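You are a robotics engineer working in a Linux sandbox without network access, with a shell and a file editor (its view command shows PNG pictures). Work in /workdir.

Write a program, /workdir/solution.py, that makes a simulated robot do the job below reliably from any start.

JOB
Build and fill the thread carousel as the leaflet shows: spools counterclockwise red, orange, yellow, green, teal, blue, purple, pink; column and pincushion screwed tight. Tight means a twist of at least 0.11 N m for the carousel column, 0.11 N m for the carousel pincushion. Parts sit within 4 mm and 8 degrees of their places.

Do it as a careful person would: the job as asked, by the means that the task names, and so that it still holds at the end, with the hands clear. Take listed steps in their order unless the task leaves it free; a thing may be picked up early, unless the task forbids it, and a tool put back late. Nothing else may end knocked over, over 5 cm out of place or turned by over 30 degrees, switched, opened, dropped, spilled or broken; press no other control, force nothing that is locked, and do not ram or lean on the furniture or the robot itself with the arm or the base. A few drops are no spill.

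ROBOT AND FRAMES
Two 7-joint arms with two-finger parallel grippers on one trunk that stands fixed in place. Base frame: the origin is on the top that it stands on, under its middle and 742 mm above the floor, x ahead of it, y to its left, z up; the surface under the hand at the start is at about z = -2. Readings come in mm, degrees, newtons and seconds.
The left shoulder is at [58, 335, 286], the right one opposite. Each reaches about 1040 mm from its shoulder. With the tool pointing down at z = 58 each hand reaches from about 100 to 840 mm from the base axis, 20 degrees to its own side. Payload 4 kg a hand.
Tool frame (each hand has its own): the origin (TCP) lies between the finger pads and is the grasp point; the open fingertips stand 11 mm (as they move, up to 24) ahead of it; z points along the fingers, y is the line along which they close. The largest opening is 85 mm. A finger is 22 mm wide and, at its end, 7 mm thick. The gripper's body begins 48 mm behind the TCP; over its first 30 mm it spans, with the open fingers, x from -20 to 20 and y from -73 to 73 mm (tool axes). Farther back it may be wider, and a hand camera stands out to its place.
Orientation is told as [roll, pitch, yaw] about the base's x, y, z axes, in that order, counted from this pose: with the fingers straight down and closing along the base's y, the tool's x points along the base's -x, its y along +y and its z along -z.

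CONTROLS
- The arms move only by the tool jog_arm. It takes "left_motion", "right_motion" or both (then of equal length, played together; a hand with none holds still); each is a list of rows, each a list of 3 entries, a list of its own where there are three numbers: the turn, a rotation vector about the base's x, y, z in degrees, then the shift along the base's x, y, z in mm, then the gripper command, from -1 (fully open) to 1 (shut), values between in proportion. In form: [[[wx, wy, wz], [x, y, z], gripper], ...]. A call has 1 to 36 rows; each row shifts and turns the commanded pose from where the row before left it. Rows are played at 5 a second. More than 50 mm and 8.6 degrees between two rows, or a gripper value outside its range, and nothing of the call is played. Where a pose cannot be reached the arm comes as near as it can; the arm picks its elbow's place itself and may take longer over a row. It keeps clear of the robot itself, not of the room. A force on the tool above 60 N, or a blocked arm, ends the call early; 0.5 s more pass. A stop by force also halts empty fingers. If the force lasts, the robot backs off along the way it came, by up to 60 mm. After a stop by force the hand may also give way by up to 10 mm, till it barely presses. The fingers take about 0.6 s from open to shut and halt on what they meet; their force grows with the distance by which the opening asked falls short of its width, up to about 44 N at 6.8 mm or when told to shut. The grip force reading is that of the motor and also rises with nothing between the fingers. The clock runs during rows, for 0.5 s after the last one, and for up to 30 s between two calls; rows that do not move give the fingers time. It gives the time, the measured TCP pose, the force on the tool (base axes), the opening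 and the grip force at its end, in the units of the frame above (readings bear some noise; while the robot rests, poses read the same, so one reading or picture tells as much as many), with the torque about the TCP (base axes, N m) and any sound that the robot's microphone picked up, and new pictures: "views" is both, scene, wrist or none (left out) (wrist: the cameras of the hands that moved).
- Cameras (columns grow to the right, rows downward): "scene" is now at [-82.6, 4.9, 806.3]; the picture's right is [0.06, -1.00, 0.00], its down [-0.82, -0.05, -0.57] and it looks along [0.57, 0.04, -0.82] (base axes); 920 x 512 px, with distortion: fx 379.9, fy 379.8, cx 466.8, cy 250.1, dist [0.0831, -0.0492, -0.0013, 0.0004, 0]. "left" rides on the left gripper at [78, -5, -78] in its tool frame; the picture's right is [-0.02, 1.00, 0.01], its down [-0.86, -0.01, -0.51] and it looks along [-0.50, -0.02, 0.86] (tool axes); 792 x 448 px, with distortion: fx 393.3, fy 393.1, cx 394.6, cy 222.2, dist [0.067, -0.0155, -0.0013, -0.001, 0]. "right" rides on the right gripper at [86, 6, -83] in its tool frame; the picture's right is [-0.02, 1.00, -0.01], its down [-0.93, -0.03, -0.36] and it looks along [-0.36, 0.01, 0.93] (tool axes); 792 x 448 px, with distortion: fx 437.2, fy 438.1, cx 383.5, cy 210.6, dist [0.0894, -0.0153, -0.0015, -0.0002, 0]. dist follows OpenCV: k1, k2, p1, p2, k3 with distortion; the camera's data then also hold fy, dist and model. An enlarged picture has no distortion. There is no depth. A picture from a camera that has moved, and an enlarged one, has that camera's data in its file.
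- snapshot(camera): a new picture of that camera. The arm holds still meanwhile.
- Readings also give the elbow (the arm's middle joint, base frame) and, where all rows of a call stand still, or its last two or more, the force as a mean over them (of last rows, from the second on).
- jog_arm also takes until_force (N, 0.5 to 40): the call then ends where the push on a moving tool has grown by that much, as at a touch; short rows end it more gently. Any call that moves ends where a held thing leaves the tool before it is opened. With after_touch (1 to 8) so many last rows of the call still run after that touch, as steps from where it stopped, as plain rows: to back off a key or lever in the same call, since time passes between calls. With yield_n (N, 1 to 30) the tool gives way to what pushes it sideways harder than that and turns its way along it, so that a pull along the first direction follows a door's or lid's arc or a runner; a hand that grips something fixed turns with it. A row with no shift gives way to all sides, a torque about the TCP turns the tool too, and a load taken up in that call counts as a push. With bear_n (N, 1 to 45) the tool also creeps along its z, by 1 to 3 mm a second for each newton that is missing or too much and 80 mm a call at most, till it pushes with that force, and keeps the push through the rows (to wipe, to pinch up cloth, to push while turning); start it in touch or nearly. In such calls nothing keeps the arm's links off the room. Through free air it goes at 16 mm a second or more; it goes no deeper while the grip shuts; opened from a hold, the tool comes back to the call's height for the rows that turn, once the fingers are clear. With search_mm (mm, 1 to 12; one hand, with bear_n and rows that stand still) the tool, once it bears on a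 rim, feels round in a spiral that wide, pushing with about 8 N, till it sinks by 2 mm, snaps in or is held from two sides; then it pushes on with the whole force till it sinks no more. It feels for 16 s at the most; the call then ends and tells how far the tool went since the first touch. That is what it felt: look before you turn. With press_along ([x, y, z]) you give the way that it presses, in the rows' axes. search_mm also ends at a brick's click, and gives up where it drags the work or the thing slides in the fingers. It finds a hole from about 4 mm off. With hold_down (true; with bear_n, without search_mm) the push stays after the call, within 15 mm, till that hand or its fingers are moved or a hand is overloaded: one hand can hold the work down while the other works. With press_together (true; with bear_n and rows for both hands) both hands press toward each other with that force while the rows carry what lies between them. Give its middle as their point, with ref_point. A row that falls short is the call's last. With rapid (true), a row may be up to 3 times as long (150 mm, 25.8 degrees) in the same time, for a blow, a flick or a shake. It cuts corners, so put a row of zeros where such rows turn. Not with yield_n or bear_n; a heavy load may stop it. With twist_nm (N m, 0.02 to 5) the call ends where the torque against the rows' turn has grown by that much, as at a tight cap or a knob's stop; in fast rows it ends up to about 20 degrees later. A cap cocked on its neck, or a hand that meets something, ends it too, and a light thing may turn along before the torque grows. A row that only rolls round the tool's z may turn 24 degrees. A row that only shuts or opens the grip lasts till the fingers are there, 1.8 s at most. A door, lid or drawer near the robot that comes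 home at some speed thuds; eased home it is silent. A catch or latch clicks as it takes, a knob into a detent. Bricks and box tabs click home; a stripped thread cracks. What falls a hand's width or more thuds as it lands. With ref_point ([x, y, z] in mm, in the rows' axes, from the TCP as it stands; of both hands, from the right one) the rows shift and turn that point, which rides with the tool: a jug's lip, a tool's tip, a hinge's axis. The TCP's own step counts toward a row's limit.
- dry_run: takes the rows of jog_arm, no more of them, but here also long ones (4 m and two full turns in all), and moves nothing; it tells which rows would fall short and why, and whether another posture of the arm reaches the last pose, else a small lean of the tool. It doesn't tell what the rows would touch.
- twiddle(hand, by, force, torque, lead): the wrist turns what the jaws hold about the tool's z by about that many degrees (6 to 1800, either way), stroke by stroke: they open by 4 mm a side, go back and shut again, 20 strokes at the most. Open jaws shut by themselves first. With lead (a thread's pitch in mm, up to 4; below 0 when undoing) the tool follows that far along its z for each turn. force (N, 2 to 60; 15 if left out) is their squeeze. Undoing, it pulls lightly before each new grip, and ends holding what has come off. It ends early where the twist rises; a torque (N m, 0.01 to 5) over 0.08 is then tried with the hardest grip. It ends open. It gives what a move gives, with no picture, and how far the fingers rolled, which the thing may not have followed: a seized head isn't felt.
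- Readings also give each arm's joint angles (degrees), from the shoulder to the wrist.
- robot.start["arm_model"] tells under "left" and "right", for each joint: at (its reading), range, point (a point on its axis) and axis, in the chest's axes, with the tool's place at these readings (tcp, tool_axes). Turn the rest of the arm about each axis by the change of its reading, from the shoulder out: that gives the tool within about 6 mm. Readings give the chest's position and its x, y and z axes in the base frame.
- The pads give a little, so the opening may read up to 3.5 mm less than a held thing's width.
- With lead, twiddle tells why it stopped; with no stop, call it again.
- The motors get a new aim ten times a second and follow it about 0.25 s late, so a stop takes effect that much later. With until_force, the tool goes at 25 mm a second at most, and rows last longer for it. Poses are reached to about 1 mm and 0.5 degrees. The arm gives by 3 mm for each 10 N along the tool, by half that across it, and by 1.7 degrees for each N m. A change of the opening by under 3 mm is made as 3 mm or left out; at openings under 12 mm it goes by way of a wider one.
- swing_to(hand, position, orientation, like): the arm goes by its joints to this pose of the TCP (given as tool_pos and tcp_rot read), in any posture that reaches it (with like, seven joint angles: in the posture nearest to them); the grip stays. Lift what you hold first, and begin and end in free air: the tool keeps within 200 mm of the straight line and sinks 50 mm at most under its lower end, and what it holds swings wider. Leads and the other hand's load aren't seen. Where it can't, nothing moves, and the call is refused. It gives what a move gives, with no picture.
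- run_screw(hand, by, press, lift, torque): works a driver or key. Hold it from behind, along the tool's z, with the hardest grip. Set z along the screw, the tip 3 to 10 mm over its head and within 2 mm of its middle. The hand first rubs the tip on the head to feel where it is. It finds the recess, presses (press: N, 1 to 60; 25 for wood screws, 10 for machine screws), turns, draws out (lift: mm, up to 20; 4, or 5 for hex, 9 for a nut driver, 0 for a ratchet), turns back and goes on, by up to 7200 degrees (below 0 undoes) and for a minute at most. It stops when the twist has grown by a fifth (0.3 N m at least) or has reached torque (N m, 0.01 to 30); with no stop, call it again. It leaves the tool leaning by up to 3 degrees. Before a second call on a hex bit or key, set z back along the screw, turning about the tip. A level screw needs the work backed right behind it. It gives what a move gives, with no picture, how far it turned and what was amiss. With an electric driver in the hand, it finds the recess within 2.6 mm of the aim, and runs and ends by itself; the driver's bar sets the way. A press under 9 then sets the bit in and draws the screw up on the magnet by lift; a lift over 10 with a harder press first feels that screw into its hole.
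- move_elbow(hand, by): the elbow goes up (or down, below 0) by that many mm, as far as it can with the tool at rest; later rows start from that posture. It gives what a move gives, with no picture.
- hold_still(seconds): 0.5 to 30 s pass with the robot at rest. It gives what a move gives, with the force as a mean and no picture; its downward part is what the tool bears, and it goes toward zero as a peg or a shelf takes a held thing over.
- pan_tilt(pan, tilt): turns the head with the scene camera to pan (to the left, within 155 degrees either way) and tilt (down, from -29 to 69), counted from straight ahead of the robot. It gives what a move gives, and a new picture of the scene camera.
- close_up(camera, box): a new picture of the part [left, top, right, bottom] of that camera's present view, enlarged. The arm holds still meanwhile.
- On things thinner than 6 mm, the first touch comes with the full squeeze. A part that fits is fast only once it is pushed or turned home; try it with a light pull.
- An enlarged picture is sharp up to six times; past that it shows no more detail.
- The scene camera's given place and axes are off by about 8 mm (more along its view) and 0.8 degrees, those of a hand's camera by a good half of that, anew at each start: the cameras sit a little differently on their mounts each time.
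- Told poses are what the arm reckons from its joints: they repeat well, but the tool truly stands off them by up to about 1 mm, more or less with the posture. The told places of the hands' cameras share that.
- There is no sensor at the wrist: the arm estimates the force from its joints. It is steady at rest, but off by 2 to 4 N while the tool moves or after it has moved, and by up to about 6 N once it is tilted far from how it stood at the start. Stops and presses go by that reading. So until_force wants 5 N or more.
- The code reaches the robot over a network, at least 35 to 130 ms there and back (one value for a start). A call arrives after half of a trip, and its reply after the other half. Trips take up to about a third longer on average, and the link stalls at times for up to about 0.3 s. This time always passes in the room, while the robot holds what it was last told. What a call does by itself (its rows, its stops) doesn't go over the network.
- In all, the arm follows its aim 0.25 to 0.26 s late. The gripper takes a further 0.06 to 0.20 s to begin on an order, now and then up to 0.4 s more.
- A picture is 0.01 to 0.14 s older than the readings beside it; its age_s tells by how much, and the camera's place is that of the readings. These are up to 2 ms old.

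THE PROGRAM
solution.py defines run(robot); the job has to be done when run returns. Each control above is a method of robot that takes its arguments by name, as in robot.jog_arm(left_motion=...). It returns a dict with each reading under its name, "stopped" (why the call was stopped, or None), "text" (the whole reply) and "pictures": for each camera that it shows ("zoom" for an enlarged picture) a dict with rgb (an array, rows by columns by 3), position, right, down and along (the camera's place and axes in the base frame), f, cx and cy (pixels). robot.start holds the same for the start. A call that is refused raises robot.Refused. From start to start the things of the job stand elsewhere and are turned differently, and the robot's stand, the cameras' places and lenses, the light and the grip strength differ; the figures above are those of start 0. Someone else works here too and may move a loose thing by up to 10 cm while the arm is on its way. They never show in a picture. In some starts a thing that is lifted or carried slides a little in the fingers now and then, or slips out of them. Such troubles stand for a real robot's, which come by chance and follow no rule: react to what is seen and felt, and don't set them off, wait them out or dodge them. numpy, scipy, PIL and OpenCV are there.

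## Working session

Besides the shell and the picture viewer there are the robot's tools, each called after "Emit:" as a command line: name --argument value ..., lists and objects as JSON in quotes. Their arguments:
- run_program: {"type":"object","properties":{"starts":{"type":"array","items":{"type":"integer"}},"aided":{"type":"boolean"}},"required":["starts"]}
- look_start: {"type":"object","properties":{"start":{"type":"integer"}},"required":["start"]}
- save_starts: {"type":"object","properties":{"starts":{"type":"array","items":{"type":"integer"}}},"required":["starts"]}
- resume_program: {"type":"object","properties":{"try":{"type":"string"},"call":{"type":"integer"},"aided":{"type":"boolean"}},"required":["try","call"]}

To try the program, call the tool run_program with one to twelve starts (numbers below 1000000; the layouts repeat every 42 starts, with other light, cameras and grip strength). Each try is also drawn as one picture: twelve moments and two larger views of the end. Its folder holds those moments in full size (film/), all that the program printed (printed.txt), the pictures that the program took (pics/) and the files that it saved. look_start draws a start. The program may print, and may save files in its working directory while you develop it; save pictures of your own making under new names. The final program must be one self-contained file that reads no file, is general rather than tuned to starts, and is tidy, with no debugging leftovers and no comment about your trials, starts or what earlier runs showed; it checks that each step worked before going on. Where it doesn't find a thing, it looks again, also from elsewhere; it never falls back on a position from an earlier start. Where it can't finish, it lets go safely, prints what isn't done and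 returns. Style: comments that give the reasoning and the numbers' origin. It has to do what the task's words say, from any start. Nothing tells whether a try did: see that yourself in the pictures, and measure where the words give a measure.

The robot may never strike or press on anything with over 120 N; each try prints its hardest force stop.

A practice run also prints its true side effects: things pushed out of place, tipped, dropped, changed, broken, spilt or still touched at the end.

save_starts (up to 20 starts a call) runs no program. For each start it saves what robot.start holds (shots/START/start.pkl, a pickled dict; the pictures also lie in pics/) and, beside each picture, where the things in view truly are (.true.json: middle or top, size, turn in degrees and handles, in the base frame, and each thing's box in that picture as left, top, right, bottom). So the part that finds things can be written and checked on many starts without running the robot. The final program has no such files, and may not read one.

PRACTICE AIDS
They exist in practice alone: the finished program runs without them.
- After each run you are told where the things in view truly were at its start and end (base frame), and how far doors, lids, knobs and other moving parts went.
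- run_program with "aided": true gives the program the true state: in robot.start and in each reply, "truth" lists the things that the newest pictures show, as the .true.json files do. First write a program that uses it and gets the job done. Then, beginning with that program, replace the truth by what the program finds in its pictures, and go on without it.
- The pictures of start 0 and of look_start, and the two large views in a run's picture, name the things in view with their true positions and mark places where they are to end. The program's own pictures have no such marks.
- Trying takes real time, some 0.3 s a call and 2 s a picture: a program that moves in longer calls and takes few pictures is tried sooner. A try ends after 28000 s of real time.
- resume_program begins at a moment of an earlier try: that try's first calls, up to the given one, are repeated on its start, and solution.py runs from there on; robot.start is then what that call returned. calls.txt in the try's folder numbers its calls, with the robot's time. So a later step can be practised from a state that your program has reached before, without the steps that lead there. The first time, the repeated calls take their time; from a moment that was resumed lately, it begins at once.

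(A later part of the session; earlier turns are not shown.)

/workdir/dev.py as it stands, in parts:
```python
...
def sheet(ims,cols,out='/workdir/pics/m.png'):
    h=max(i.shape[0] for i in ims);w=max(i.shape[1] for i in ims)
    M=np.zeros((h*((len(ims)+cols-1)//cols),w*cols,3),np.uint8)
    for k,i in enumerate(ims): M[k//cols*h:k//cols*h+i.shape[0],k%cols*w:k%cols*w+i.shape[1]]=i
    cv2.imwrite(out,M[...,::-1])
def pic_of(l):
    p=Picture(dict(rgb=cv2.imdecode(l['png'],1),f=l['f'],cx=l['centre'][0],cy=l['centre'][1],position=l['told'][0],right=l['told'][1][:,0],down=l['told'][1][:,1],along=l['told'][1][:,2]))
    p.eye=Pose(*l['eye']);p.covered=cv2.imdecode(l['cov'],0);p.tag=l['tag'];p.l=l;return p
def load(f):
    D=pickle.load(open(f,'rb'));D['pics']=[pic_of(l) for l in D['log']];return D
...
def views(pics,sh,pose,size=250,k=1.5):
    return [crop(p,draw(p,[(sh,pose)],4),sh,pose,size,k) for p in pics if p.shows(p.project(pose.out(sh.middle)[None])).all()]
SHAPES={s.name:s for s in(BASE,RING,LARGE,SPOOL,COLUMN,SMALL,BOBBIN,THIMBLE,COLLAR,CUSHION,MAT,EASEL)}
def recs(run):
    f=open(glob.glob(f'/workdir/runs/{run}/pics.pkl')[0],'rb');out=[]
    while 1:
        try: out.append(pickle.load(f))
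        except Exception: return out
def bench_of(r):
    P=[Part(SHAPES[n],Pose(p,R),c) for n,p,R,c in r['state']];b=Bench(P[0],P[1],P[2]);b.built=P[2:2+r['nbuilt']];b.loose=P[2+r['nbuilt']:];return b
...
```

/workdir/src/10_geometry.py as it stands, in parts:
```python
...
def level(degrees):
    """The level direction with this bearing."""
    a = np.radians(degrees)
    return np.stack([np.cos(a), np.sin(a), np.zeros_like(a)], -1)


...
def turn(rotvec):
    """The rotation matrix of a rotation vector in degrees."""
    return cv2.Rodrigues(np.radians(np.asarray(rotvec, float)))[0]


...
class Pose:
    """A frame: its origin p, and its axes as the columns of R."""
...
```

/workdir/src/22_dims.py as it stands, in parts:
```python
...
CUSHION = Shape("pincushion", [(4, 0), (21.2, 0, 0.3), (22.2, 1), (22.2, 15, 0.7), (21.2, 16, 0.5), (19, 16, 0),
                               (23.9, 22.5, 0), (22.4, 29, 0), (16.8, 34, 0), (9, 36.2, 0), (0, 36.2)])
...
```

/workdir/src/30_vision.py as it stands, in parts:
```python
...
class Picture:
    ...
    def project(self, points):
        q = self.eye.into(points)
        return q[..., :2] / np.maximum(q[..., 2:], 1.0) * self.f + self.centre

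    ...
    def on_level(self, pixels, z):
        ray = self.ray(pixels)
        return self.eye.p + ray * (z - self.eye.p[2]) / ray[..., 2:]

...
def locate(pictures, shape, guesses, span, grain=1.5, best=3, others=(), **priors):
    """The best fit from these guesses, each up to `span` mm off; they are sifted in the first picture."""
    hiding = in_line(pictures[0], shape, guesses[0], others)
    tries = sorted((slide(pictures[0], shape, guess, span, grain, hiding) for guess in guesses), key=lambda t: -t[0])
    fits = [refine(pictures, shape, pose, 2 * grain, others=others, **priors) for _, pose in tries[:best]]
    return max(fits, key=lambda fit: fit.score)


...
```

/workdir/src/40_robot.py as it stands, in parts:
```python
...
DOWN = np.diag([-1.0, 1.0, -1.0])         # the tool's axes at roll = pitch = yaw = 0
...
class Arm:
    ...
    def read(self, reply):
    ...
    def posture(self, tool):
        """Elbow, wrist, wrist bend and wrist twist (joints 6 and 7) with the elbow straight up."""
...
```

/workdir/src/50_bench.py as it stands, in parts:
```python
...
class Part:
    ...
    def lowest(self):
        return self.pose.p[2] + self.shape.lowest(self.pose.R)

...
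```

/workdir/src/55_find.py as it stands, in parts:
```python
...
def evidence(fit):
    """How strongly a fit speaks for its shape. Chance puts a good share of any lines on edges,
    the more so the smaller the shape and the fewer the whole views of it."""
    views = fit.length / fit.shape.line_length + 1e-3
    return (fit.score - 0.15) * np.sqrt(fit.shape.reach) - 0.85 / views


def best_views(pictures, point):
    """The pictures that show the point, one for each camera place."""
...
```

```bash
cd /workdir && cat src/75_handle* src/80_build* tail_full.py tail_drop.py tail_final.py
```

```text
class Handler(Worker):
    """Takes parts up, whatever way they lie."""

    def inspect(self, arm, part):
        """A close look at a part and its neighbours: anything may have been moved since the survey."""
        bench, shape = self.bench, part.shape
        plain = part.pose.tilt < 3 and bench.off_mat(part.middle) < -shape.radius / 2 and not bench.raised(part)
        pictures = [self.look(arm, ball(part.middle, shape.reach + 40), 170 + shape.reach, twist, sideways)
                    for twist, sideways in ([(0, 0)] if plain else [(-30, -0.3), (30, 0.3)])]
        others, picture = bench.besides(part) + [bench.mat], pictures[-1]
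        fit = locate(pictures[::-1], shape, [part.pose], 10, 1.0, others=others, tilt=10.0, height=2.0)
        if not shape.period:
            fit = settle(picture, pictures, shape, fit.pose, bench, others)
            if not plain or evidence(fit) < 0.6:
                anew = identify(picture, picture.project(part.middle), part.lowest, pictures, [shape], bench, others)
                fit = max(fit, anew, key=evidence)
        log(f"inspect {part} {fit.score:.2f} moved {fit.pose.out(shape.middle) - part.middle} tilt {fit.pose.tilt:.0f}", level=2) #DEV
        keep_all(f"inspect {part}", pictures, bench, fit=(shape.name, fit.pose.p, fit.pose.R)) #DEV
        # A like part nearby is not this one. In the hand's shadow a faint fit will do, if it is on the spot.
        moved = norm(fit.pose.out(shape.middle) - part.middle)
        if not (moved < 15 and evidence(fit) > 0.2 or moved < 2.5 and fit.score > 0.28):
            bench.missed.append(part)
            raise Trouble(f"the {part} is not where it was")
        before, part.pose = part.pose, fit.pose
        bench.orient(part, before)

    def choose(self, parts, able):
        """The arm, the part and the grasp that cost least and stand a close look, or None.
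        An arm that is not among the `able` ones would have to pass the part on."""
        for _ in range(3):
            pairs = [(max(grasp[0], 12 * (arm not in able)) + 1.5 * (arm is not self.active)
                      + norm(part.middle - arm.shoulder) / 150, arm, part) for part in parts for arm in self.arms
                     if (grasp := plan_grasp(arm, part, self.bench, self.bench.besides(part)))]
            if not pairs:
                break
            _, arm, part = min(pairs, key=lambda pair: pair[0])
            self.inspect(arm, part)
            if grasp := plan_grasp(arm, part, self.bench, self.bench.besides(part)):
                return arm, part, grasp
        return None

    def pick(self, arm, part, grasp):
        """Takes the part and lifts it. Tells whether it is held along its axis."""
        bench, shape = self.bench, part.shape
        cost, tool, opening = grasp
        arm.jaws(opening)
        back = tip_reach(opening) - tool.into(part.skin)[:, 2].min() + 14
        self.travel(arm, tool.shifted(-back * tool.axis))
        # A last look, from just above it.
        picture = arm.shoot(ball(part.middle, shape.reach + 12))
        fit = locate([picture], shape, [part.pose], 8, 0.8, others=bench.besides(part), tilt=1.0, height=0.3)
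        moved = fit.pose.out(shape.middle) - part.middle
        log(f"pick {part} {arm.side} cost {cost:.1f} open {opening} score {fit.score:.2f} moved {moved}", level=2) #DEV
        keep_all(f"pick {part}", [picture], bench, fit=(shape.name, fit.pose.p, fit.pose.R)) #DEV
        if fit.score < 0.25 or norm(moved) > 4:
            raise Trouble(f"the {part} is not where it was")
        tool, part.pose = tool.shifted(moved), part.pose.shifted(moved)
        if arm.feel(tool) > 2.5:
            log(f"   short {arm.tool.p - tool.p} F {arm.force}", level=2) #DEV
            bench.balked.append(tool)
            arm.move(arm.aim.shifted(-back * tool.axis))
            raise Trouble(f"the fingers met something on the way to the {part}")
        arm.jaws(0)
        log(f"   grip {arm.opening} at {arm.tool.p - tool.p} F {arm.force}", level=2) #DEV
        # The pads give, so the opening reads up to 3.5 mm under the width.
        if not -5.5 < arm.opening - HOLDS[shape][0] < 3:
            bench.balked.append(tool)
            arm.jaws(opening)
            arm.move(arm.aim.shifted(-back * tool.axis))
            raise Trouble(f"the fingers did not close on the {part}")
        arm.load, arm.held = part, arm.tool.inverse() @ part.pose
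        arm.move(arm.aim.shifted(UP * 18), stride=8.0)
        return angle(arm.held.axis, -UP) < 6

    def gauge(self, arm):
        """Sees how the part sits in the fingers, where it may have slid or swung."""
        part = arm.load
        picture = arm.shoot(ball(part.middle, part.shape.reach + 8))
        # The pads hold it in their middle.
        centred = part.pose.shifted(-arm.tool.R[:, 1] * arm.tool.into(part.middle)[1])
        guesses = [centred.turned(arm.tool.R[:, 1] * swung, part.middle).shifted(UP * slid)
                   for swung in (0, -6, 6, -14, 14) for slid in (0, -3, 3, -7, -12, -18)]
        fit = refine([picture], part.shape, centred, 1.5, tilt=4.0, height=2.0)
        shifted = locate([picture], part.shape, guesses, 6, 0.7, 4, tilt=8.0, height=4.0)
        if shifted.score > 1.15 * fit.score:
            fit = shifted
        held = arm.tool.inverse() @ fit.pose
        log(f"   gauge {fit.score:.2f} foot {held.p} change {held.p - arm.held.p} lean {swing(-UP, held.axis)[:2]}", level=2) #DEV
        keep_all(f"gauge {part}", [picture], self.bench, fit=(part.shape.name, fit.pose.p, fit.pose.R), tool=(arm.tool.p, arm.tool.R)) #DEV
        if fit.score > 0.25:
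            arm.held, part.pose = held, fit.pose

    def let_go(self, arm, opening):
        """Opens the fingers and draws them back until they are clear of the part."""
        part, arm.load = arm.load, None
        arm.jaws(opening)
        back = tip_reach(opening) - arm.tool.into(part.skin)[:, 2].min() + 16
        arm.move(arm.aim.shifted(-back * arm.aim.axis), stride=12.0)

    def put_down(self, arm, next_arms):
        self.gauge(arm)
        rest = plan_rest(arm, self.bench, next_arms)
        if not rest:
            raise Trouble(f"there is no room on the mat for the {arm.load}")
        tool, opening = rest
        log(f"put down {arm.load} at {(tool @ arm.held).p} tilt {(tool @ arm.held).tilt:.0f} tool {tool.axis}") #DEV
        self.travel(arm, tool.shifted(UP * 16))
        arm.feel(tool)
        log(f"   at {arm.tool.p - tool.p} F {arm.force} joints {arm.joints}", level=2) #DEV
        self.let_go(arm, opening)

    def set_aside(self, part):
        """Moves the part to a free place. Tells whether there was room to take it."""
        if chosen := self.choose([part], self.arms):
            self.pick(*chosen)
            self.put_down(chosen[0], self.arms)
        return bool(chosen)

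    def make_room(self, part):
        """Moves the nearest neighbour that can be taken away from this part."""
        for other in sorted(set(self.bench.loose) - {part}, key=lambda other: part.distance(other.skin).min())[:3]:
            if self.set_aside(other):
                return
        raise Trouble(f"the {part} is hemmed in")


class Builder(Handler):
    """Puts the carousel together. `in_hand` is the part last taken for seating, until it is seen to sit."""

    in_hand = None
    patience = 7

    @property
    def steps_done(self):
        return len(self.bench.built) - 1 if self.bench else 0

    def plan_mount(self, arm, part, seat, held):
        """The tool pose that seats a part held like this, and the opening for letting go, or None."""
        others, shape, width = self.bench.besides(part), part.shape, HOLDS[part.shape][0]
        best, most = None, -np.inf
        for yaw, play in itertools.product(range(0, 360, 10), (5, 3.5)):
            tool = Pose(seat.p, turn(UP * yaw)) @ held.inverse()
            ease = min(arm.ease(tool), arm.ease(tool.shifted(UP * (ENTRY[shape] + 15))))
            if ease > 0:
                boxes = arm.boxes(width + 2 * play)
                free = clearance(tool, boxes, others, min(7.0, self.bench.room(tool, boxes)))
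                merit = free + play + 2 * min(ease, 1.5) - arm.strain(tool) / 2
                if free > 1 and merit > most:
                    best, most = (tool, width + 2 * play), merit
        return best

    def able(self, part, seat):
        """The arms that could bring the part to this seat, the nearer one first."""
        return [arm for arm in sorted(self.arms, key=lambda arm: norm(seat.p - arm.shoulder))
                if self.plan_mount(arm, part, seat, held_straight(part.shape))]

    def straddle(self, part, higher):
        """Brings open fingers round a part on the carousel's axis, that much higher than
        where they held it at first. Gives the arm and its opening."""
        arm = self.nearer_arm(part.middle)
        own = self.deck.pose.inverse() @ part.pose
        self.sight([self.look(arm, ball(self.deck.middle, self.deck.shape.reach), 240, twist) for twist in (-50, 50)])
        part.pose = self.deck.pose @ own
        plan = self.plan_mount(arm, part, part.pose.shifted(UP * higher), held_straight(part.shape))
        if not plan:
            raise Trouble(f"the {part} is out of reach")
        tool, opening = plan
        arm.jaws(opening)
        self.travel(arm, tool.shifted(UP * 80))
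        if arm.feel(tool) > 2.5:
            raise Trouble(f"the fingers met something on the way to the {part}")
        arm.load, arm.held = part, arm.tool.inverse() @ part.pose
        return arm, opening

    def spin_deck(self):
        """Turns the upper turntable on by its hub, which brings its far pins within reach."""
        deck = self.deck
        arm, opening = self.straddle(deck, 7)
        riders = [(part, deck.pose.inverse() @ part.pose) for part in self.on_deck()]
        arm.jaws(0)
        arm.roll(-38)
        log(f"SPIN {arm.opening} F {arm.force}") #DEV
        for part, own in riders:
            part.pose = deck.pose @ own
        self.let_go(arm, opening)

    def slip_on(self, arm, index):
        """Lowers the held part over its pin. Gives the opening for letting go."""
        part, shape = arm.load, arm.load.shape
        entry = ENTRY[shape]
        for attempt in range(4):
            plan = self.plan_mount(arm, part, self.seat(index), arm.held)
            if not plan:
                raise Trouble(f"the {arm.side} hand cannot seat the {part}")
            tool, opening = plan
            if shape.period:
                self.travel(arm, tool.shifted(UP * (entry + 12)))
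            else:
                # Held a little aside, the part leaves the pin in view. One camera sees both, so its errors cancel.
                self.travel(arm, tool.shifted(UP * (entry + 15) - tool.R[:, 0] * (shape.radius + 2)))
                self.sight([arm.shoot(ball(self.deck.middle, self.deck.shape.radius))])
            self.gauge(arm)
            upright = part.pose.turned(swing(part.pose.axis, UP), part.pose.p)
            tool = Pose(self.seat(index).p, upright.R) @ arm.held.inverse()
            self.travel(arm, tool.shifted(UP * (entry + 9)))
            arm.trim(tool.shifted(UP * (entry + 3)))
            log(f"   over {arm.tool.p - tool.p} F {arm.force}", level=2) #DEV
            # A screwed part stops where its thread begins.
            end = tool.p[2] + THREAD * (shape in SCREWED)
            arm.feel(arm.aim.shifted(UP * (end - arm.tool.p[2])), slow=7.0)
            log(f"   down {arm.tool.p - tool.p} F {arm.force}", level=2) #DEV
            # Feeling round for the hole would drag a turntable along, so a pin gets a second look first.
            if arm.tool.p[2] - end > 3 and (attempt or not STEPS[index][2].period):
                arm.play([arm.aim] * 3, bear_n=8, search_mm=3)
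                arm.feel(arm.aim.shifted(UP * (end - arm.tool.p[2])))
                log(f"SEARCH {part} {arm.tool.p - tool.p}") #DEV
            if arm.tool.p[2] - end < 3:
                return opening
            log(f"JAM {part} {arm.tool.p[2] - end:.1f}") #DEV
            arm.move(arm.aim.shifted(UP * (tool.p[2] + entry + 10 - arm.tool.p[2])), stride=8.0)
        raise Trouble(f"the {part} does not go on")

    def is_seated(self, arm, part, index, twists=(None, 60, -60), proud=0.0):
        """Whether the part is on its seat, or at most `proud` mm over it. Looks from
        where the hand is (twist None) and if need be from elsewhere."""
        points = np.vstack([ball(self.deck.middle, self.deck.shape.radius),
                            ball(self.seat(index).out(part.shape.middle), part.shape.reach)])
        for twist in twists:
            picture = arm.shoot(points) if twist is None else self.look(arm, points, 230, twist)
            if not part.shape.period:
                self.sight([picture])
            seat = self.seat(index)
            guesses = [Pose(seat.p + UP * z, turn(UP * bearing(part.pose.R[:, 0]))) for z in {0.0, proud}]
            fit = locate([picture], part.shape, guesses, 3, 0.8, others=self.bench.built, tilt=5.0, height=2.0)
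            log(f"   seated {fit.score:.2f} off {fit.pose.p - seat.p} tilt {fit.pose.tilt:.1f}", level=2) #DEV
            keep_all("seated", [picture], self.bench, fit=(part.shape.name, fit.pose.p, fit.pose.R)) #DEV
            if fit.score > 0.3 and norm(fit.pose.p - seat.p) < 3.5 + proud and fit.pose.tilt < 6:
                part.pose = seat.spun(bearing(fit.pose.R[:, 0] @ seat.R))
                return True
        return False

    def fetch(self, index):
        """Gets a part for this step into a hand that can seat it, setting it up or passing it on as need be."""
        shape, colour, host, _ = STEPS[index]
        parts = [part for part in self.bench.loose if (part.shape, part.colour) == (shape, colour)]
        if not parts:
            raise Trouble(f"no {Part(shape, None, colour)} is in view")
        for _ in range(12):
            if not (able := self.able(parts[0], self.seat(index))):
                if not host.period:
                    raise Trouble("the carousel is out of reach")
                self.spin_deck()
                continue
            chosen = self.choose(parts, able)
            if not chosen:
                self.make_room(parts[0])
                continue
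            arm, part, _ = chosen
            if shape.period:
                # A turntable in the hand hides the spindle, so the hand looks at that first.
                points = ball(self.deck.middle, self.deck.shape.reach)
                self.sight([self.look(arm, points, 260, twist) for twist in (-70, 70)],
                           maybe_hidden=gap(part, self.bench.built) < 3)
            if self.pick(*chosen) and arm in able:
                return arm
            self.put_down(arm, able)
        raise Trouble(f"no hand gets the {shape.name} to its seat")

    def clear_round_base(self):
        """What would be left under the large turntable's rim, or too close beside it, is moved out first.
        Beside the finished carousel it is the hand's body that needs the room, no longer just a finger."""
        for part in list(self.bench.loose):
            apart = norm((part.middle - self.bench.built[0].pose.p)[:2]) - LARGE.radius
            needed = max(part.shape.radius + 6, 32 if part.shape in (SPOOL, COLUMN) else 50)
            if apart < needed and part.shape is not LARGE and not self.set_aside(part):
                self.make_room(part)
                self.set_aside(part)

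    def screw(self, arm):
        """Turns the part down its thread from where that begins, and tries how tight it is."""
        part, lowest = arm.load, arm.tool.p[2] - THREAD - 1
        for attempt in range(4):
            arm.twiddle(360 * (THREAD / PITCH + 1))
            # A trial is off by up to 0.05 N m. On the slim column the pads give, and only longer ones tell.
            twists = []
            for degrees in (4, 12, 22, 32, 17):
                twists.append(arm.twist(degrees))
                if twists[-1] > TIGHT + 0.17:
                    return
            if np.mean(twists[1:]) > TIGHT + 0.05 / (1 + attempt):
                return
            # A thread that has not caught leaves the part where it was, and the fingers too low on it.
            if arm.tool.p[2] < lowest:
                arm.move(arm.aim.shifted(UP * THREAD))
        raise Trouble(f"the {part} does not come tight")

    def screw_again(self, part, index):
        """Takes hold of a part that was left standing on its stud, and screws it tight."""
        part.pose = self.seat(index)
        arm, opening = self.straddle(part, THREAD)
        self.screw(arm)
        self.let_go(arm, opening)

    def do_step(self, index):
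        if STEPS[index][0] is LARGE:
            self.clear_round_base()
        arm = self.fetch(index)
        part = self.in_hand = arm.load
        opening = self.slip_on(arm, index)
        if part.shape in SCREWED:
            checkpoint(self, "screw") #DEV
            self.screw(arm)
        self.let_go(arm, opening)
        if not self.is_seated(arm, part, index):
            raise Trouble(f"the {part} is not on its seat")
        self.tick_off(part)

    def tick_off(self, part):
        self.bench.loose.remove(part)
        self.bench.built.append(part)
        self.in_hand = None

    def back_off(self):
        """Draws the working hand straight out of wherever it is, and parks it. Gives it if it still holds a part."""
        if arm := self.active:
            if arm.grip < 1:
                arm.load = None
            if arm.tool.p[2] < arm.home.p[2]:
                arm.go(arm.aim.shifted(75 * (UP if arm.load else -arm.aim.axis)), stride=10.0)
            self.park()
        return next((arm for arm in self.arms if arm.load), None)

    def take_stock(self, index):
        """After trouble nothing is taken for granted: frees the hand, and finds the carousel and all parts anew."""
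        holder = self.back_off()
        wide = self.head.shoot(ball(self.deck.middle, 220))
        part, near = None if holder else self.in_hand, self.nearer_arm(self.deck.middle)
        # A turntable that got onto its spindle hides the deck under it.
        seated = part and part.shape.period and self.is_seated(near, part, index, [0])
        if not seated:
            self.sight([wide], 130, maybe_hidden=True)
        if holder:
            self.travel(holder, holder.home)
            self.put_down(holder, self.arms)
        elif part and (seated or self.is_seated(near, part, index, [0, 60], THREAD * (part.shape in SCREWED))):
            if part.shape in SCREWED:
                self.screw_again(part, index)
            if self.is_seated(self.active, part, index, [0, 60, -60]):
                return self.tick_off(part)
        self.in_hand = None
        self.survey()

    def build(self):
        """Works through the steps. Each gets several tries."""
        failures = 0
        while self.steps_done < len(STEPS):
            try:
                if not self.ready:
                    self.get_ready()
                    self.survey()
                elif failures:
                    self.take_stock(self.steps_done)
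                checkpoint(self, self.steps_done) #DEV
                if self.steps_done < len(STEPS):
                    self.do_step(self.steps_done)
                failures = 0
            except (Trouble, self.robot.Refused) as trouble:
                log("TROUBLE", trouble, level=1) #DEV
                checkpoint(self, "trouble") #DEV
                failures += 1
                if failures > self.patience:
                    return self.give_up(trouble)
        self.park()

    def give_up(self, reason):
        """Sets down what is in hand, takes the hands away and tells what is left to do."""
        for _ in range(2):
            try:
                if holder := self.back_off():
                    self.put_down(holder, [])
                    self.park()
                break
            except (Trouble, self.robot.Refused) as trouble:
                print(f"While clearing the hands: {trouble}.")
        left = [str(Part(shape, None, colour)) for shape, colour, _, _ in STEPS[self.steps_done:]]
        print(f"Stopped because {reason}. Not yet on the carousel: {', '.join(left)}.")
def run(robot):
    global PX
    cv2.setNumThreads(1)
    PX=Proxy(robot)
    job=Builder(PX)
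    try:
        job.build();log('END',job.steps_done,'of',len(STEPS),level=0)
    except BaseException: log(traceback.format_exc(),level=1);log(traceback.format_exc().split('\n')[-2],level=0)
def run(robot):
    global PX
    cv2.setNumThreads(1)
    PX=Proxy(robot)
    rng=np.random.default_rng(int(abs(robot.start['left_tool_pos'][0])*1000+robot.start['pictures']['scene']['f']*100))
    drops=set(rng.choice(20,7,replace=False).tolist());log('drops',sorted(drops))
    slip_on=Builder.slip_on
    def dropping(self,arm,index):
        if index in drops:
            drops.remove(index);shape=arm.load.shape
            tool,_=self.plan_mount(arm,arm.load,self.seat(index),arm.held)
            target=tool.shifted(UP*(ENTRY[shape]+12)) if shape.period else tool.shifted(UP*(ENTRY[shape]+15)-tool.R[:,0]*(shape.radius+2))
            poses=[]
            for t in plan_route(arm,target,self.bench): poses+=arm.way(poses[-1] if poses else arm.aim,t)
            d=np.array([norm((p.p-target.p)[:2]) for p in poses]);k=min(int(np.argmin(np.abs(d-d[0]*rng.uniform(.05,.7)))),33)
            chunk=poses[:k+2]
            rows=[[rotvec_of(b.R@a.R.T).tolist(),(b.p-a.p).tolist(),1. if i<k else 1-2*(HOLDS[shape][0]+8)/WIDEST] for i,(a,b) in enumerate(zip([arm.aim]+chunk,chunk))]
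            log('DROP',index,arm.load,'row',k,'of',len(poses),'at',(poses[k]@arm.held).p-self.bench.built[0].pose.p)
            arm.read(self.robot.jog_arm(**{f'{arm.side}_motion':rows}));arm.aim=arm.tool;arm.grip=rows[-1][2]
            lost,arm.load=arm.load,None
            raise Trouble(f'the {lost} was dropped')
        return slip_on(self,arm,index)
    Builder.slip_on=dropping
    job=Builder(PX);job.patience=3
    try:
        job.build();log('END',job.steps_done,'of',len(STEPS),level=0)
    except BaseException: log(traceback.format_exc(),level=1);log(traceback.format_exc().split('\n')[-2],level=0)


def run(robot):
    Builder(robot).build()
```

```bash
cd /workdir && cat devlib.py dev.py ed.py tr.sh tail_x.py t28.py; ls runs | tail -15; df -h . | tail -1
```

```text
import pickle,time,traceback,os
np.set_printoptions(precision=1,suppress=True,linewidth=170)
_LOGF=open('log.txt','w');_PICF=open('pics.pkl','wb')
class Proxy:
    def __init__(s,r): s.r=r;s.truth=None;s.n=0;s.t=0;s.start=r.start;s.Refused=r.Refused
    def __getattr__(s,k):
        f=getattr(s.r,k)
        def g(**a):
            s.n+=1;out=f(**a);s.t=out.get('time',s.t)
            odd=[l[:150] for l in out['text'].split('\n') if not l.startswith(('left_','right_','chest','head','time','left joints','right joints','fingers r','strokes'))]
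            if odd and k not in('close_up','pan_tilt'): log('   !',k,*odd,level=2)
            if 'truth' in out:
                s.truth=out['truth']
            return out
        return g
PX=None
def log(*a,level=1):
    print(f'[{PX.n} {PX.t:.0f}s]',*a,file=_LOGF,flush=True)
    if level<=SHOW: print(f'[{PX.n}]',*a)
SHOW=0
def keep_all(tag,pics,bench,**k):
    st=[(p.shape.name,p.pose.p,p.pose.R,p.colour) for p in [bench.mat,bench.easel]+bench.parts]
    pickle.dump(dict(tag=tag,n=PX.n,truth=PX.truth,nbuilt=len(bench.built),state=st,pics=[dict(tag=tag,png=cv2.imencode('.png',p.rgb)[1],cov=cv2.imencode('.png',p.covered)[1],f=p.f,centre=p.centre,told=(p.told.p,p.told.R),eye=(p.eye.p,p.eye.R)) for p in pics],**k),_PICF);_PICF.flush()
SHAPES={s.name:s for s in(BASE,RING,LARGE,SPOOL,COLUMN,SMALL,BOBBIN,THIMBLE,COLLAR,CUSHION,MAT,EASEL)}
class _P(pickle.Pickler):
    def persistent_id(s,o):
        if isinstance(o,Proxy): return 'robot'
        if isinstance(o,(Shape,Wire)): return o.name
        if isinstance(o,type) and globals().get(o.__name__) is o and o.__name__!='Rotation': return '#'+o.__name__
class _U(pickle.Unpickler):
    def persistent_load(s,k): return PX if k=='robot' else globals()[k[1:]] if k[0]=='#' else SHAPES[k]
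def checkpoint(job,name):
    log('checkpoint',name,level=2)
    with open(f'state_{PX.n}.pkl','wb') as f:_P(f).dump(job)
def restore(path):
    PX.n=int(path.split('_')[-1][:-4]);return _U(open(path,'rb')).load()
import glob,pickle,time,sys
import numpy as np
np.set_printoptions(precision=2,suppress=True,linewidth=170)
for _f in sorted(glob.glob('/workdir/src/[0-8]*.py')):
    exec(compile(open(_f).read(),_f,'exec'))
def draw(pic,items,up=1,im=None,col=(0,255,0)):
    if im is None: im=cv2.resize(pic.rgb,None,fx=up,fy=up,interpolation=cv2.INTER_CUBIC)
    for sh,pose in items:
        o,px,n,w=trace(pic,sh,pose,6/up)
        for u in px: cv2.circle(im,tuple(np.round(((u+.5)*up-.5)*16).astype(int).tolist()),12,col,-1,cv2.LINE_AA,4)
    return im
def crop(pic,im,sh,pose,size=380,k=1.15):
    up=im.shape[0]/pic.rgb.shape[0]
    m=pose.out(sh.middle);c=(pic.project(m)+.5)*up;r=sh.reach*pic.scale(m)*up*k;s=size/2/r
    if s<.8: im=cv2.GaussianBlur(im,(0,0),.35/s)
    return cv2.warpAffine(im,np.array([[s,0,size/2-c[0]*s],[0,s,size/2-c[1]*s]]),(size,size),flags=cv2.INTER_CUBIC)
def label(im,t):
    im=np.ascontiguousarray(im)
    for k,l in enumerate(t.split('\n')):
        cv2.putText(im,l,(3,13+14*k),0,.42,(0,0,0),3);cv2.putText(im,l,(3,13+14*k),0,.42,(255,255,255),1)
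    return im
def sheet(ims,cols,out='/workdir/pics/m.png'):
    h=max(i.shape[0] for i in ims);w=max(i.shape[1] for i in ims)
    M=np.zeros((h*((len(ims)+cols-1)//cols),w*cols,3),np.uint8)
    for k,i in enumerate(ims): M[k//cols*h:k//cols*h+i.shape[0],k%cols*w:k%cols*w+i.shape[1]]=i
    cv2.imwrite(out,M[...,::-1])
def pic_of(l):
    p=Picture(dict(rgb=cv2.imdecode(l['png'],1),f=l['f'],cx=l['centre'][0],cy=l['centre'][1],position=l['told'][0],right=l['told'][1][:,0],down=l['told'][1][:,1],along=l['told'][1][:,2]))
    p.eye=Pose(*l['eye']);p.covered=cv2.imdecode(l['cov'],0);p.tag=l['tag'];p.l=l;return p
def load(f):
    D=pickle.load(open(f,'rb'));D['pics']=[pic_of(l) for l in D['log']];return D
def loadsv(s):
    D=load(f'/workdir/data/sv{s}.pkl')
    try:
        for p,e in zip(D['pics'],pickle.load(open(f'/workdir/data/eyes{s}.pkl','rb'))):p.eye=Pose(*e)
    except FileNotFoundError: pass
    return D
def views(pics,sh,pose,size=250,k=1.5):
    return [crop(p,draw(p,[(sh,pose)],4),sh,pose,size,k) for p in pics if p.shows(p.project(pose.out(sh.middle)[None])).all()]
SHAPES={s.name:s for s in(BASE,RING,LARGE,SPOOL,COLUMN,SMALL,BOBBIN,THIMBLE,COLLAR,CUSHION,MAT,EASEL)}
def recs(run):
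    f=open(glob.glob(f'/workdir/runs/{run}/pics.pkl')[0],'rb');out=[]
    while 1:
        try: out.append(pickle.load(f))
        except Exception: return out
def bench_of(r):
    P=[Part(SHAPES[n],Pose(p,R),c) for n,p,R,c in r['state']];b=Bench(P[0],P[1],P[2]);b.built=P[2:2+r['nbuilt']];b.loose=P[2+r['nbuilt']:];return b
def show(run,ns,cols=2,scale=1.0,over=True):
    ims=[]
    for r in recs(run):
        if r['n'] in ns:
            for l in r['pics']:
                p=pic_of(l)
                items=[(SHAPES[r['fit'][0]],Pose(*r['fit'][1:]))] if 'fit' in r else [(q.shape,q.pose) for q in bench_of(r).parts]
                im=draw(p,items if over else [],1)
                ims.append(label(cv2.resize(im,None,fx=scale,fy=scale,interpolation=cv2.INTER_AREA),f"{r['n']} {r['tag']}"))
    sheet(ims,cols)
def rep(f,*pairs):
    import glob
    p=glob.glob(f'/workdir/src/{f}*.py')[0];s=open(p).read()
    for a,b in zip(pairs[::2],pairs[1::2]):
        assert s.count(a)==1,(f,s.count(a),a)
        s=s.replace(a,b)
    open(p,'w').write(s)
def between(f,a,b,new):
    import glob
    p=glob.glob(f'/workdir/src/{f}*.py')[0];s=open(p).read()
    i=s.index(a);j=s.index(b,i+1) if b else len(s)
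    open(p,'w').write(s[:i]+new+s[j:])
#!/bin/bash
for d in runs/$1_start*; do echo "== $d $(grep -E '   twist' $d/log.txt | awk '{printf "%s ",$4}') | $(grep -E '   twiddle [0-9]' $d/log.txt | awk '{printf "%d%s ",$4,($5=="None"?"":"!")}')"; grep -E "TROUBLE|JAM|SEARCH|LAG|PARK|Error|crack" $d/log.txt | cut -c1-${2:-130}; done
def run(robot):
    global PX
    PX=Proxy(robot)
    job=restore('/workdir/runs/020_start8/state_360.pkl')
    arm=job.active;part=arm.load;top=job.seat(10).p+UP*50
    def pic(tag): keep_all(tag,[arm.shoot(ball(top,18))],job.bench,top=top)
    try:
        arm.twiddle(1330);a=1330;pic(f'{a} 0')
        for i in range(34):
            arm.jaws(0);t0=arm.torque[2];arm.roll(10);t1=arm.torque[2];F=arm.force;arm.jaws(36);a+=10
            t=t1-arm.torque[2];arm.roll(-10)
            log(a,'%.2f %.2f'%(t,t1-t0),F,level=1);pic(f'{a} {t:.2f}')
            if t>.5: break
    except BaseException: log(traceback.format_exc()[-700:],level=0)
exec(open('dev.py').read())
print({n:round(s.line_length/s.reach,1) for n,s in SHAPES.items() if hasattr(s,'line_length')})
class R: start=pickle.load(open('shots/0/start.pkl','rb'))
for side in('left','right'):
  a=Arm(R,side);pt=np.array([480,0,40.])
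  for tw,sw in ((-90,-.2),(-90,.2),(90,.2),(90,-.2),(0,0)):
    out=unit((pt-a.shoulder)*[1,1,0]);t=a.view(pt,290,tw,unit(UP+sw*np.cross(UP,out)));print(side,tw,sw,(t@a.eye).p-pt,a.ease(t))
023_start3
023_start6
023_start7
024_start43
024_start57
025_start42
025_start44
025_start45
025_start46
025_start47
025_start50
025_start53
025_start56
025_start57
025_start60
/dev/vda        252G   13G   69G  16% /
```

```bash
cd /workdir && cp -r src data/src_025 && tail -32 runs/025_start47/log.txt | cut -c1-230; grep -n "swing_to" runs/025_start47/calls.txt | head -5 | cut -c1-300
```

```text
[249 547s] DROP 2 red spool row 7 of 12 at [-20.  107.7  92.3]
[250 549s]    ! jog_arm heard: thud
[250 549s] TROUBLE the red spool was dropped
[250 549s] checkpoint trouble
[253 556s]    sight large turntable 0.59 pins 0.54 shift [ 0.8  0.3 -0.6] spin 0.2 tilt 0.5
[255 561s]    sight large turntable 0.58 pins 0.48 shift [-1.   0.5 -0. ] spin -0.1 tilt 0.2
[255 561s]    seated 0.03 off [-2.3 -3.7  0. ] tilt 0.6
[257 564s]    sight large turntable 0.53 pins 0.45 shift [ 0.3 -0.1 -0. ] spin 0.0 tilt 0.2
[257 564s]    seated 0.05 off [6.  4.8 0.1] tilt 2.2
[284 604s]    sight large turntable 0.50 pins 0.43 shift [-0.  -0.7  1. ] spin -0.2 tilt 0.1
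[284 604s]    small turntable 0.54 [434.8 356.9   0.7] tilt 0
[284 604s] survey 18 / 18 14 green spool [344.  52.   5.] t90 e1.8; red spool [582. 165.  15.] t90 e1.4; thimble [643. 390.   0.] t88 e0.9; bobbin [ 355. -160.    1.] t91 e0.7 margin (11, 'yellow')
[284 604s] checkpoint 2
[289 648s] inspect red spool 0.60 moved [-0.8  0.2 -0.3] tilt 90
[292 656s] pick red spool left cost 30.4 open 45 score 0.60 moved [0.1 0.1 0.2]
[294 660s]    grip 30.8 at [ 0.2 -0.1  0.3] F [1.1 0.4 0.5]
[296 661s]    gauge 0.59 foot [-23.7  -0.3  15.5] change [ 0.5 -0.5 -0.4] lean [ -0.1 -90. ]
[296 661s] put down red spool at [447.3 -76.5  16.7] tilt 90 tool [-0. -0. -1.]
[298 668s]    at [ 0.1 -0.2  0.1] F [ 1.3 -0.2 -0.6] joints [ 31.8  56.9 -32.8  77.7  33.8  55.2  44.1]
[305 685s] inspect red spool 0.61 moved [ 0.8 -0.3 -1.2] tilt 90
[309 696s] pick red spool right cost 15.8 open 45 score 0.68 moved [-0.7  0.2  0.1]
[311 701s]    grip 30.8 at [-0.4  0.5  0.4] F [ 2.3 -0.6 -0.9]
[313 703s]    gauge 0.58 foot [-16.7  -0.8  33.2] change [-0.2 -0.1  0.5] lean [  1.4 -44.3]
[313 703s] put down red spool at [ 462.1 -125.6    1.3] tilt 0 tool [ 0.2 -0.7 -0.7]
[315 713s]    ! jog_arm right hand out of reach, approached as far as the arm can: row 4 (row 4: joint 5, 7 at its end (1 is at the shoulder); short by 2.0 mm and 7.0 degrees
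[315 713s] TROUBLE the right hand did not get to [ 459. -115.   53.]
[315 713s] checkpoint trouble
[318 720s] TROUBLE it found no way there; nothing moved
[318 720s] checkpoint trouble
[320 721s] TROUBLE it found no way there; nothing moved
[320 721s] checkpoint trouble
[324 724s] END 2 of 20
```

```bash
cd /workdir && python3 -c "
import pickle
s=pickle.load(open('shots/0/start.pkl','rb'))
import numpy as np
np.set_printoptions(precision=2,suppress=True,linewidth=170)
m=s['arm_model']['right']
for k,v in m.items(): print(k,np.array(v).tolist())
"
```

```text
at [-8.48, 19.04, -44.63, 89.62, 13.63, 76.96, 142.36]
range [[-175.0, 175.0], [-126.0, 126.0], [-175.0, 175.0], [2.0, 145.0], [-175.0, 175.0], [-117.0, 117.0], [-175.0, 175.0]]
point [[60.0, -330.0, -128.3], [59.2, -335.3, 0.0], [126.1, -351.7, 198.9], [190.5, -356.8, 399.2], [347.7, -227.6, 353.6], [429.3, -164.4, 329.7], [429.2, -164.3, 162.3]]
axis [[0.0, 0.0, 1.0], [0.1475, 0.9891, 0.0], [-0.3227, 0.0481, -0.9453], [-0.5519, 0.8018, 0.2292], [-0.7711, -0.5953, 0.2258], [-0.6111, 0.7915, -0.0003], [-0.0001, 0.0003, 1.0]]
slides [False, False, False, False, False, False, False]
tcp [429.2, -164.3, 20.2]
tool_axes [[-1.0, -0.0005, -0.0001], [-0.0005, 1.0, -0.0003], [0.0001, -0.0003, -1.0]]
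```

```bash
cd /workdir && cat > t34.py <<'E'
exec(open('dev.py').read())
import io
class Proxy: pass
PX=None
class _U(pickle.Unpickler):
    def persistent_load(s,k): return PX if k=='robot' else globals()[k[1:]] if k[0]=='#' else SHAPES[k]
def st(p): return _U(open(p,'rb')).load()
if __name__=='__main__':
  for f in sorted(glob.glob('runs/025_start47/state_*.pkl'),key=lambda f:int(f.split('_')[-1][:-4]))[-6:]:
    j=st(f);a=j.arms[1];print(f,a.joints,a.tool.p,a.tool.axis,a.elbow,a.posture(a.tool))
E
python3 t34.py; sed -n 305,330p runs/025_start47/calls.txt | cut -c1-200
```

```text
runs/025_start47/state_240.pkl [35.9 55.4  5.9 53.5 -4.4 71.3  1.1] [598.2  24.5 113.2] [ 0.01 -0.01 -1.  ] [ 344.1 -131.3  524.2] (array([ 348.63, -139.65,  519.71]), array([596.47,  27.25, 423.18]), np.float64(72.11658320232911), np.float64(-1.9507109230271478))
runs/025_start47/state_250.pkl [-7.2 10.8 23.6 96.5 -4.4 73.4 32.1] [ 400.1 -499.9  300.2] [ 0. -0. -1.] [ 139.9 -346.   699. ] (array([ 128.14, -368.57,  699.43]), array([ 399.55, -498.82,  610.2 ]), np.float64(73.312262704769), np.float64(25.8957541585485))
runs/025_start47/state_284.pkl [ 39.   50.7 -13.9  50.4  22.   83.2  72.1] [545.2  59.7 196.3] [ 0.11 -0.17 -0.98] [ 315.9 -130.1  553. ] (array([ 290.21, -106.46,  552.49]), array([510.64, 110.94, 500.08]), np.float64(82.681434621392), np.float64(77.22248598898109))
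runs/025_start47/state_315.pkl [  56.8   38.4   23.2  111.2 -174.3  -29.2 -176.5] [ 450.  -113.1   60.4] [ 0.23 -0.19 -0.95] [ 208.9 -113.   614. ] (array([ 250.69, -166.58,  620.06]), array([378.85, -54.25, 356.33]), np.float64(34.150236905365695), np.float64(-20.72440865432488))
runs/025_start47/state_318.pkl [ -44.5   12.2  -21.9   95.1 -175.4  -73.7 -157.9] [ 400.3 -499.8  300. ] [-0.  0. -1.] [ 118.  -395.1  698. ] (array([ 129.39, -369.52,  699.14]), array([ 400.31, -500.88,  610.  ]), np.float64(73.59585755389259), np.float64(26.3204769671507))
runs/025_start47/state_320.pkl [ -44.4   12.2  -21.9   95.1 -175.5  -73.7 -158.4] [ 400.3 -499.7  300. ] [ 0.  0. -1.] [ 118.  -395.1  698. ] (array([ 129.36, -369.49,  699.15]), array([ 400.3 , -500.78,  610.  ]), np.float64(73.59245903586867), np.float64(25.807772787268316))
305 685.2 s close_up
306 687.7 s jog_arm
307 695.5 s jog_arm
308 696.4 s jog_arm
309 696.5 s close_up
310 699.7 s jog_arm
311 701.0 s jog_arm
312 702.6 s jog_arm
313 702.6 s close_up
314 711.6 s jog_arm
315 712.9 s jog_arm
316 715.7 s jog_arm
317 719.9 s jog_arm
318 721.1 s jog_arm
319 722.3 s jog_arm
320 723.5 s jog_arm
```

```bash
cd /workdir && grep -n -A60 "DROP 19" runs/025_start50/log.txt | cut -c1-200 | grep -v -E "sight|checkpoint" | head -50
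```

```text
357:[841 1690s] DROP 19 pincushion row 9 of 14 at [-22.3  96.  183.5]
358-[842 1694s] TROUBLE the pincushion was dropped
362-[847 1707s]    seated 0.10 off [-0.2  7.4 -0.3] tilt 2.9
364-[849 1710s]    seated 0.11 off [-2.9  0.9 -0.4] tilt 3.0
366-[875 1750s] survey 1 / 1 14 pincushion [448. 155.  26.] t11 e0.6 margin 0
368-[879 1770s] inspect pincushion 0.40 moved [ 0.1 -0.7  8.4] tilt 39
369-[882 1774s] pick pincushion right cost 14.4 open 60 score 0.27 moved [-0.2  0.1 -0. ]
370-[884 1779s]    grip 44.4 at [-0.6  0.3  0.5] F [ 0.3  0.6 -0.1]
371-[886 1781s]    gauge 0.78 foot [-6.9 -0.4 25.7] change [-1.5 -1.   1.8] lean [  0.9 -29.6]
372-[886 1781s] put down pincushion at [457.1 191.1   6.7] tilt 0 tool [-0.3  0.4 -0.9]
373-[888 1788s]    ! jog_arm stopped in row 6 (right hand): the force on the tool changed by as much as was asked; the commanded pose now lies on the row's line, as far along as t
374-[889 1790s]    ! jog_arm stopped in row 5 (right hand): the force on the tool changed by as much as was asked; the commanded pose now lies on the row's line, as far along as t
375-[889 1790s]    at [0.3 0.  4.9] F [ 1.5 -0.2 -0.4] joints [ 24.6  66.2 -33.3  62.7   0.9  53.2  87.5]
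376-[895 1803s] inspect pincushion 0.41 moved [0.5 0.2 1.3] tilt 0
377-[898 1807s] pick pincushion right cost 0.0 open 60 score 0.42 moved [ 0.1  0.  -0. ]
378-[900 1812s]    grip 46.1 at [-0.5 -0.1  0.9] F [ 2.5 -0.6  1.5]
380-[904 1818s]    gauge 0.39 foot [-4.1 -0.5 19.8] change [-4.3 -0.9 -5.9] lean [-0.1  4.6]
381-[905 1820s] LAG [-0.4  0.3  3.3] [38.8 35.   1.4 76.3 -0.8 73.3  0.6]
382-[906 1821s] LAG [-0.   0.6  3.2] [-1.4 -2.9  3.5]
383-[909 1824s]    over [ 0.5  1.1 23.9] F [-4.9 -4.6 29.1]
384-[910 1825s]    ! jog_arm stopped in row 7 (right hand): the force on the tool changed by as much as was asked; the commanded pose now lies on the row's line, as far along as t
385-[910 1825s]    down [ 1.4  1.2 24. ] F [-0.5 -1.7  1.3]
386-[911 1842s]    ! jog_arm the right tool went since the first touch: [1.6, -4.3, 0.1]
387-[912 1844s]    ! jog_arm stopped in row 4 (right hand): the force on the tool changed by as much as was asked; the commanded pose now lies on the row's line, as far along as t
388-[912 1844s] SEARCH pincushion [ 2.8 -3.  24.2]
389-[912 1844s] JAM pincushion 18.7
390-[913 1845s] LAG [ 3.  -1.4  2.1] [37.4 33.9  0.2 78.2 -0.5 70.7  0.8]
391-[914 1846s] LAG [ 3.1 -1.3  2.1] [ 1.1 -0.2  3.4]
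393-[917 1847s]    gauge 0.64 foot [-0.3 -0.3 11.6] change [ 3.8  0.2 -8.2] lean [-0.6 -0.4]
394-[918 1849s] LAG [-1.1 -1.8 15.3] [37.4 29.9 -0.2 84.4 -0.4 64.5  0.5]
395-[919 1850s] LAG [-0.7 -2.2 14.8] [-11.2 -12.2  27.8]
396-[919 1850s] TROUBLE the right hand did not get to [457. -19. 196.]
398-[921 1858s] LAG [ 1.   0.6 -7.1] [-8.  11.  22.8 97.6 -4.6 72.  31.7]
399-[922 1859s] LAG [ 1.1  0.8 -7. ] [0.3 0.  0. ]
400-[922 1859s] PARK the right hand did not get to [ 400. -500.  300.] [-8.  11.  22.8 97.6 -4.6 72.  31.7]
402-[927 1864s]    gauge 0.61 foot [-0.1 -0.4 11.1] change [ 0.1 -0.1 -0.5] lean [-0.5 -0.3]
403-[927 1864s] TROUBLE there is no room on the mat for the pincushion
406-[931 1866s]    gauge 0.62 foot [-0.1 -0.3 10.8] change [ 0.   0.1 -0.3] lean [-0.5 -0.4]
407-[931 1866s] TROUBLE there is no room on the mat for the pincushion
409-[934 1871s]    gauge 0.61 foot [-0.  -0.2 10.7] change [ 0.1  0.1 -0.1] lean [-0.5 -0.5]
410-[935 1871s]    gauge 0.60 foot [-0.  -0.2 10.7] change [-0. -0. -0.] lean [-0.5 -0.5]
411-[935 1871s] END 19 of 20
```

```bash
cd /workdir && cat vw.py; OMP_NUM_THREADS=1 timeout 200 python3 vw.py 025_start50 876 920
```

```text
# vw.py run lo hi [size k] : crops of all fits recorded between two calls
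exec(open('/workdir/dev.py').read())
a=sys.argv;ims=[];size=int(a[4]) if len(a)>4 else 200
for r in recs(a[1]):
    if int(a[2])<=r['n']<=int(a[3]) and 'fit' in r and r['tag']!='sight':
        sh=SHAPES[r['fit'][0]];po=Pose(*r['fit'][1:])
        for l in r['pics']:
            p=pic_of(l);ims.append(label(crop(p,draw(p,[(sh,po)],2),sh,po,size,float(a[5]) if len(a)>5 else 1.6),f"{r['n']} {r['tag']}"))
sheet(ims[:18],1200//size)
```

View /workdir/pics/m.png

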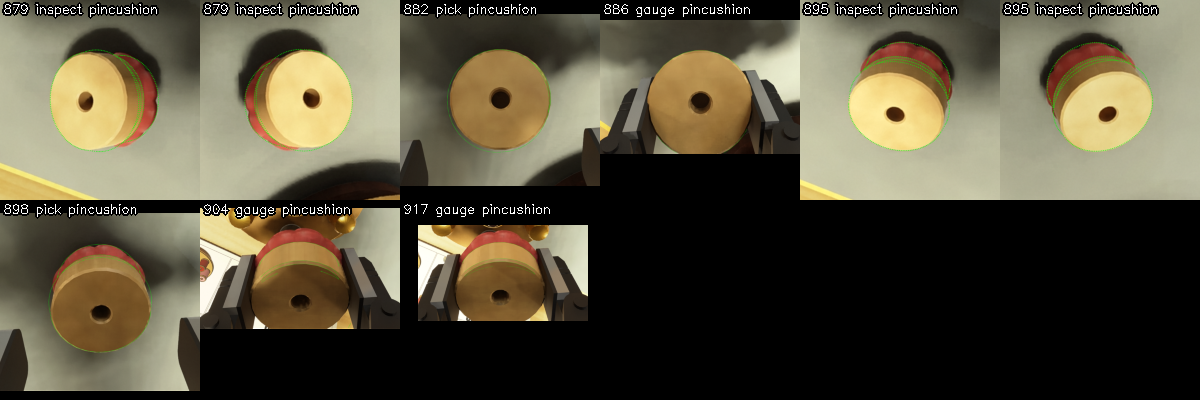

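```bash
cd /workdir && cat > t35.py <<'E'
exec(open('dev.py').read())
ims=[]
for r in recs('025_start50'):
    if r['n'] in (875,879,895) and r['tag']!='sight':
        b=bench_of(r);part=b.loose[-1];P=[pic_of(l) for l in r['pics']];P=best_views(P[1:] if len(P)>3 else P,part.middle)
        out=[]
        for R in [DOWN]+[turn(level(k)*t) for t in (150,165) for k in range(0,360,45)]:
          for z in (0,4):
            m=P[0].on_level(P[0].project(part.middle),b.mat.pose.p[2]+z-CUSHION.lowest(R)+R[2]@CUSHION.middle)
            f=locate(P,CUSHION,[Pose(m-R@CUSHION.middle,R)],10,tilt=15,height=5);out.append(f)
        out.sort(key=lambda f:-f.score)
        for f in out[:3]: print(r['n'],'%.2f'%f.score,f.pose.p,'%.0f'%f.pose.tilt,Part(CUSHION,f.pose).lowest-b.mat.pose.p[2],evidence(f))
        ims+=views(P,CUSHION,out[0].pose,200)
sheet(ims,7)
E
OMP_NUM_THREADS=1 timeout 300 python3 t35.py
```

```text
875 0.28 [450.01 157.11  37.66] 161 -6.3418424527044 0.4746675820256825
875 0.25 [448.95 155.96  40.36] 162 -3.56318824633251 0.34552796923132484
875 0.24 [448.69 156.04  40.4 ] 160 -3.6292368237514356 0.27294793826075836
879 0.60 [451.95 160.79  43.31] 140 0.1384627115724566 2.193890091677323
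879 0.60 [451.95 160.79  43.31] 140 0.1382218023835602 2.1911836007112457
879 0.60 [451.94 160.79  43.31] 140 0.1365595995847908 2.182175171768382
895 0.60 [457.86 191.27  43.01] 179 0.3636858169064734 2.1630684826490842
895 0.60 [457.86 191.27  43.01] 179 0.36080311047957814 2.1568401942918323
895 0.60 [457.86 191.27  43.01] 179 0.3617415895559173 2.155488920323902
```

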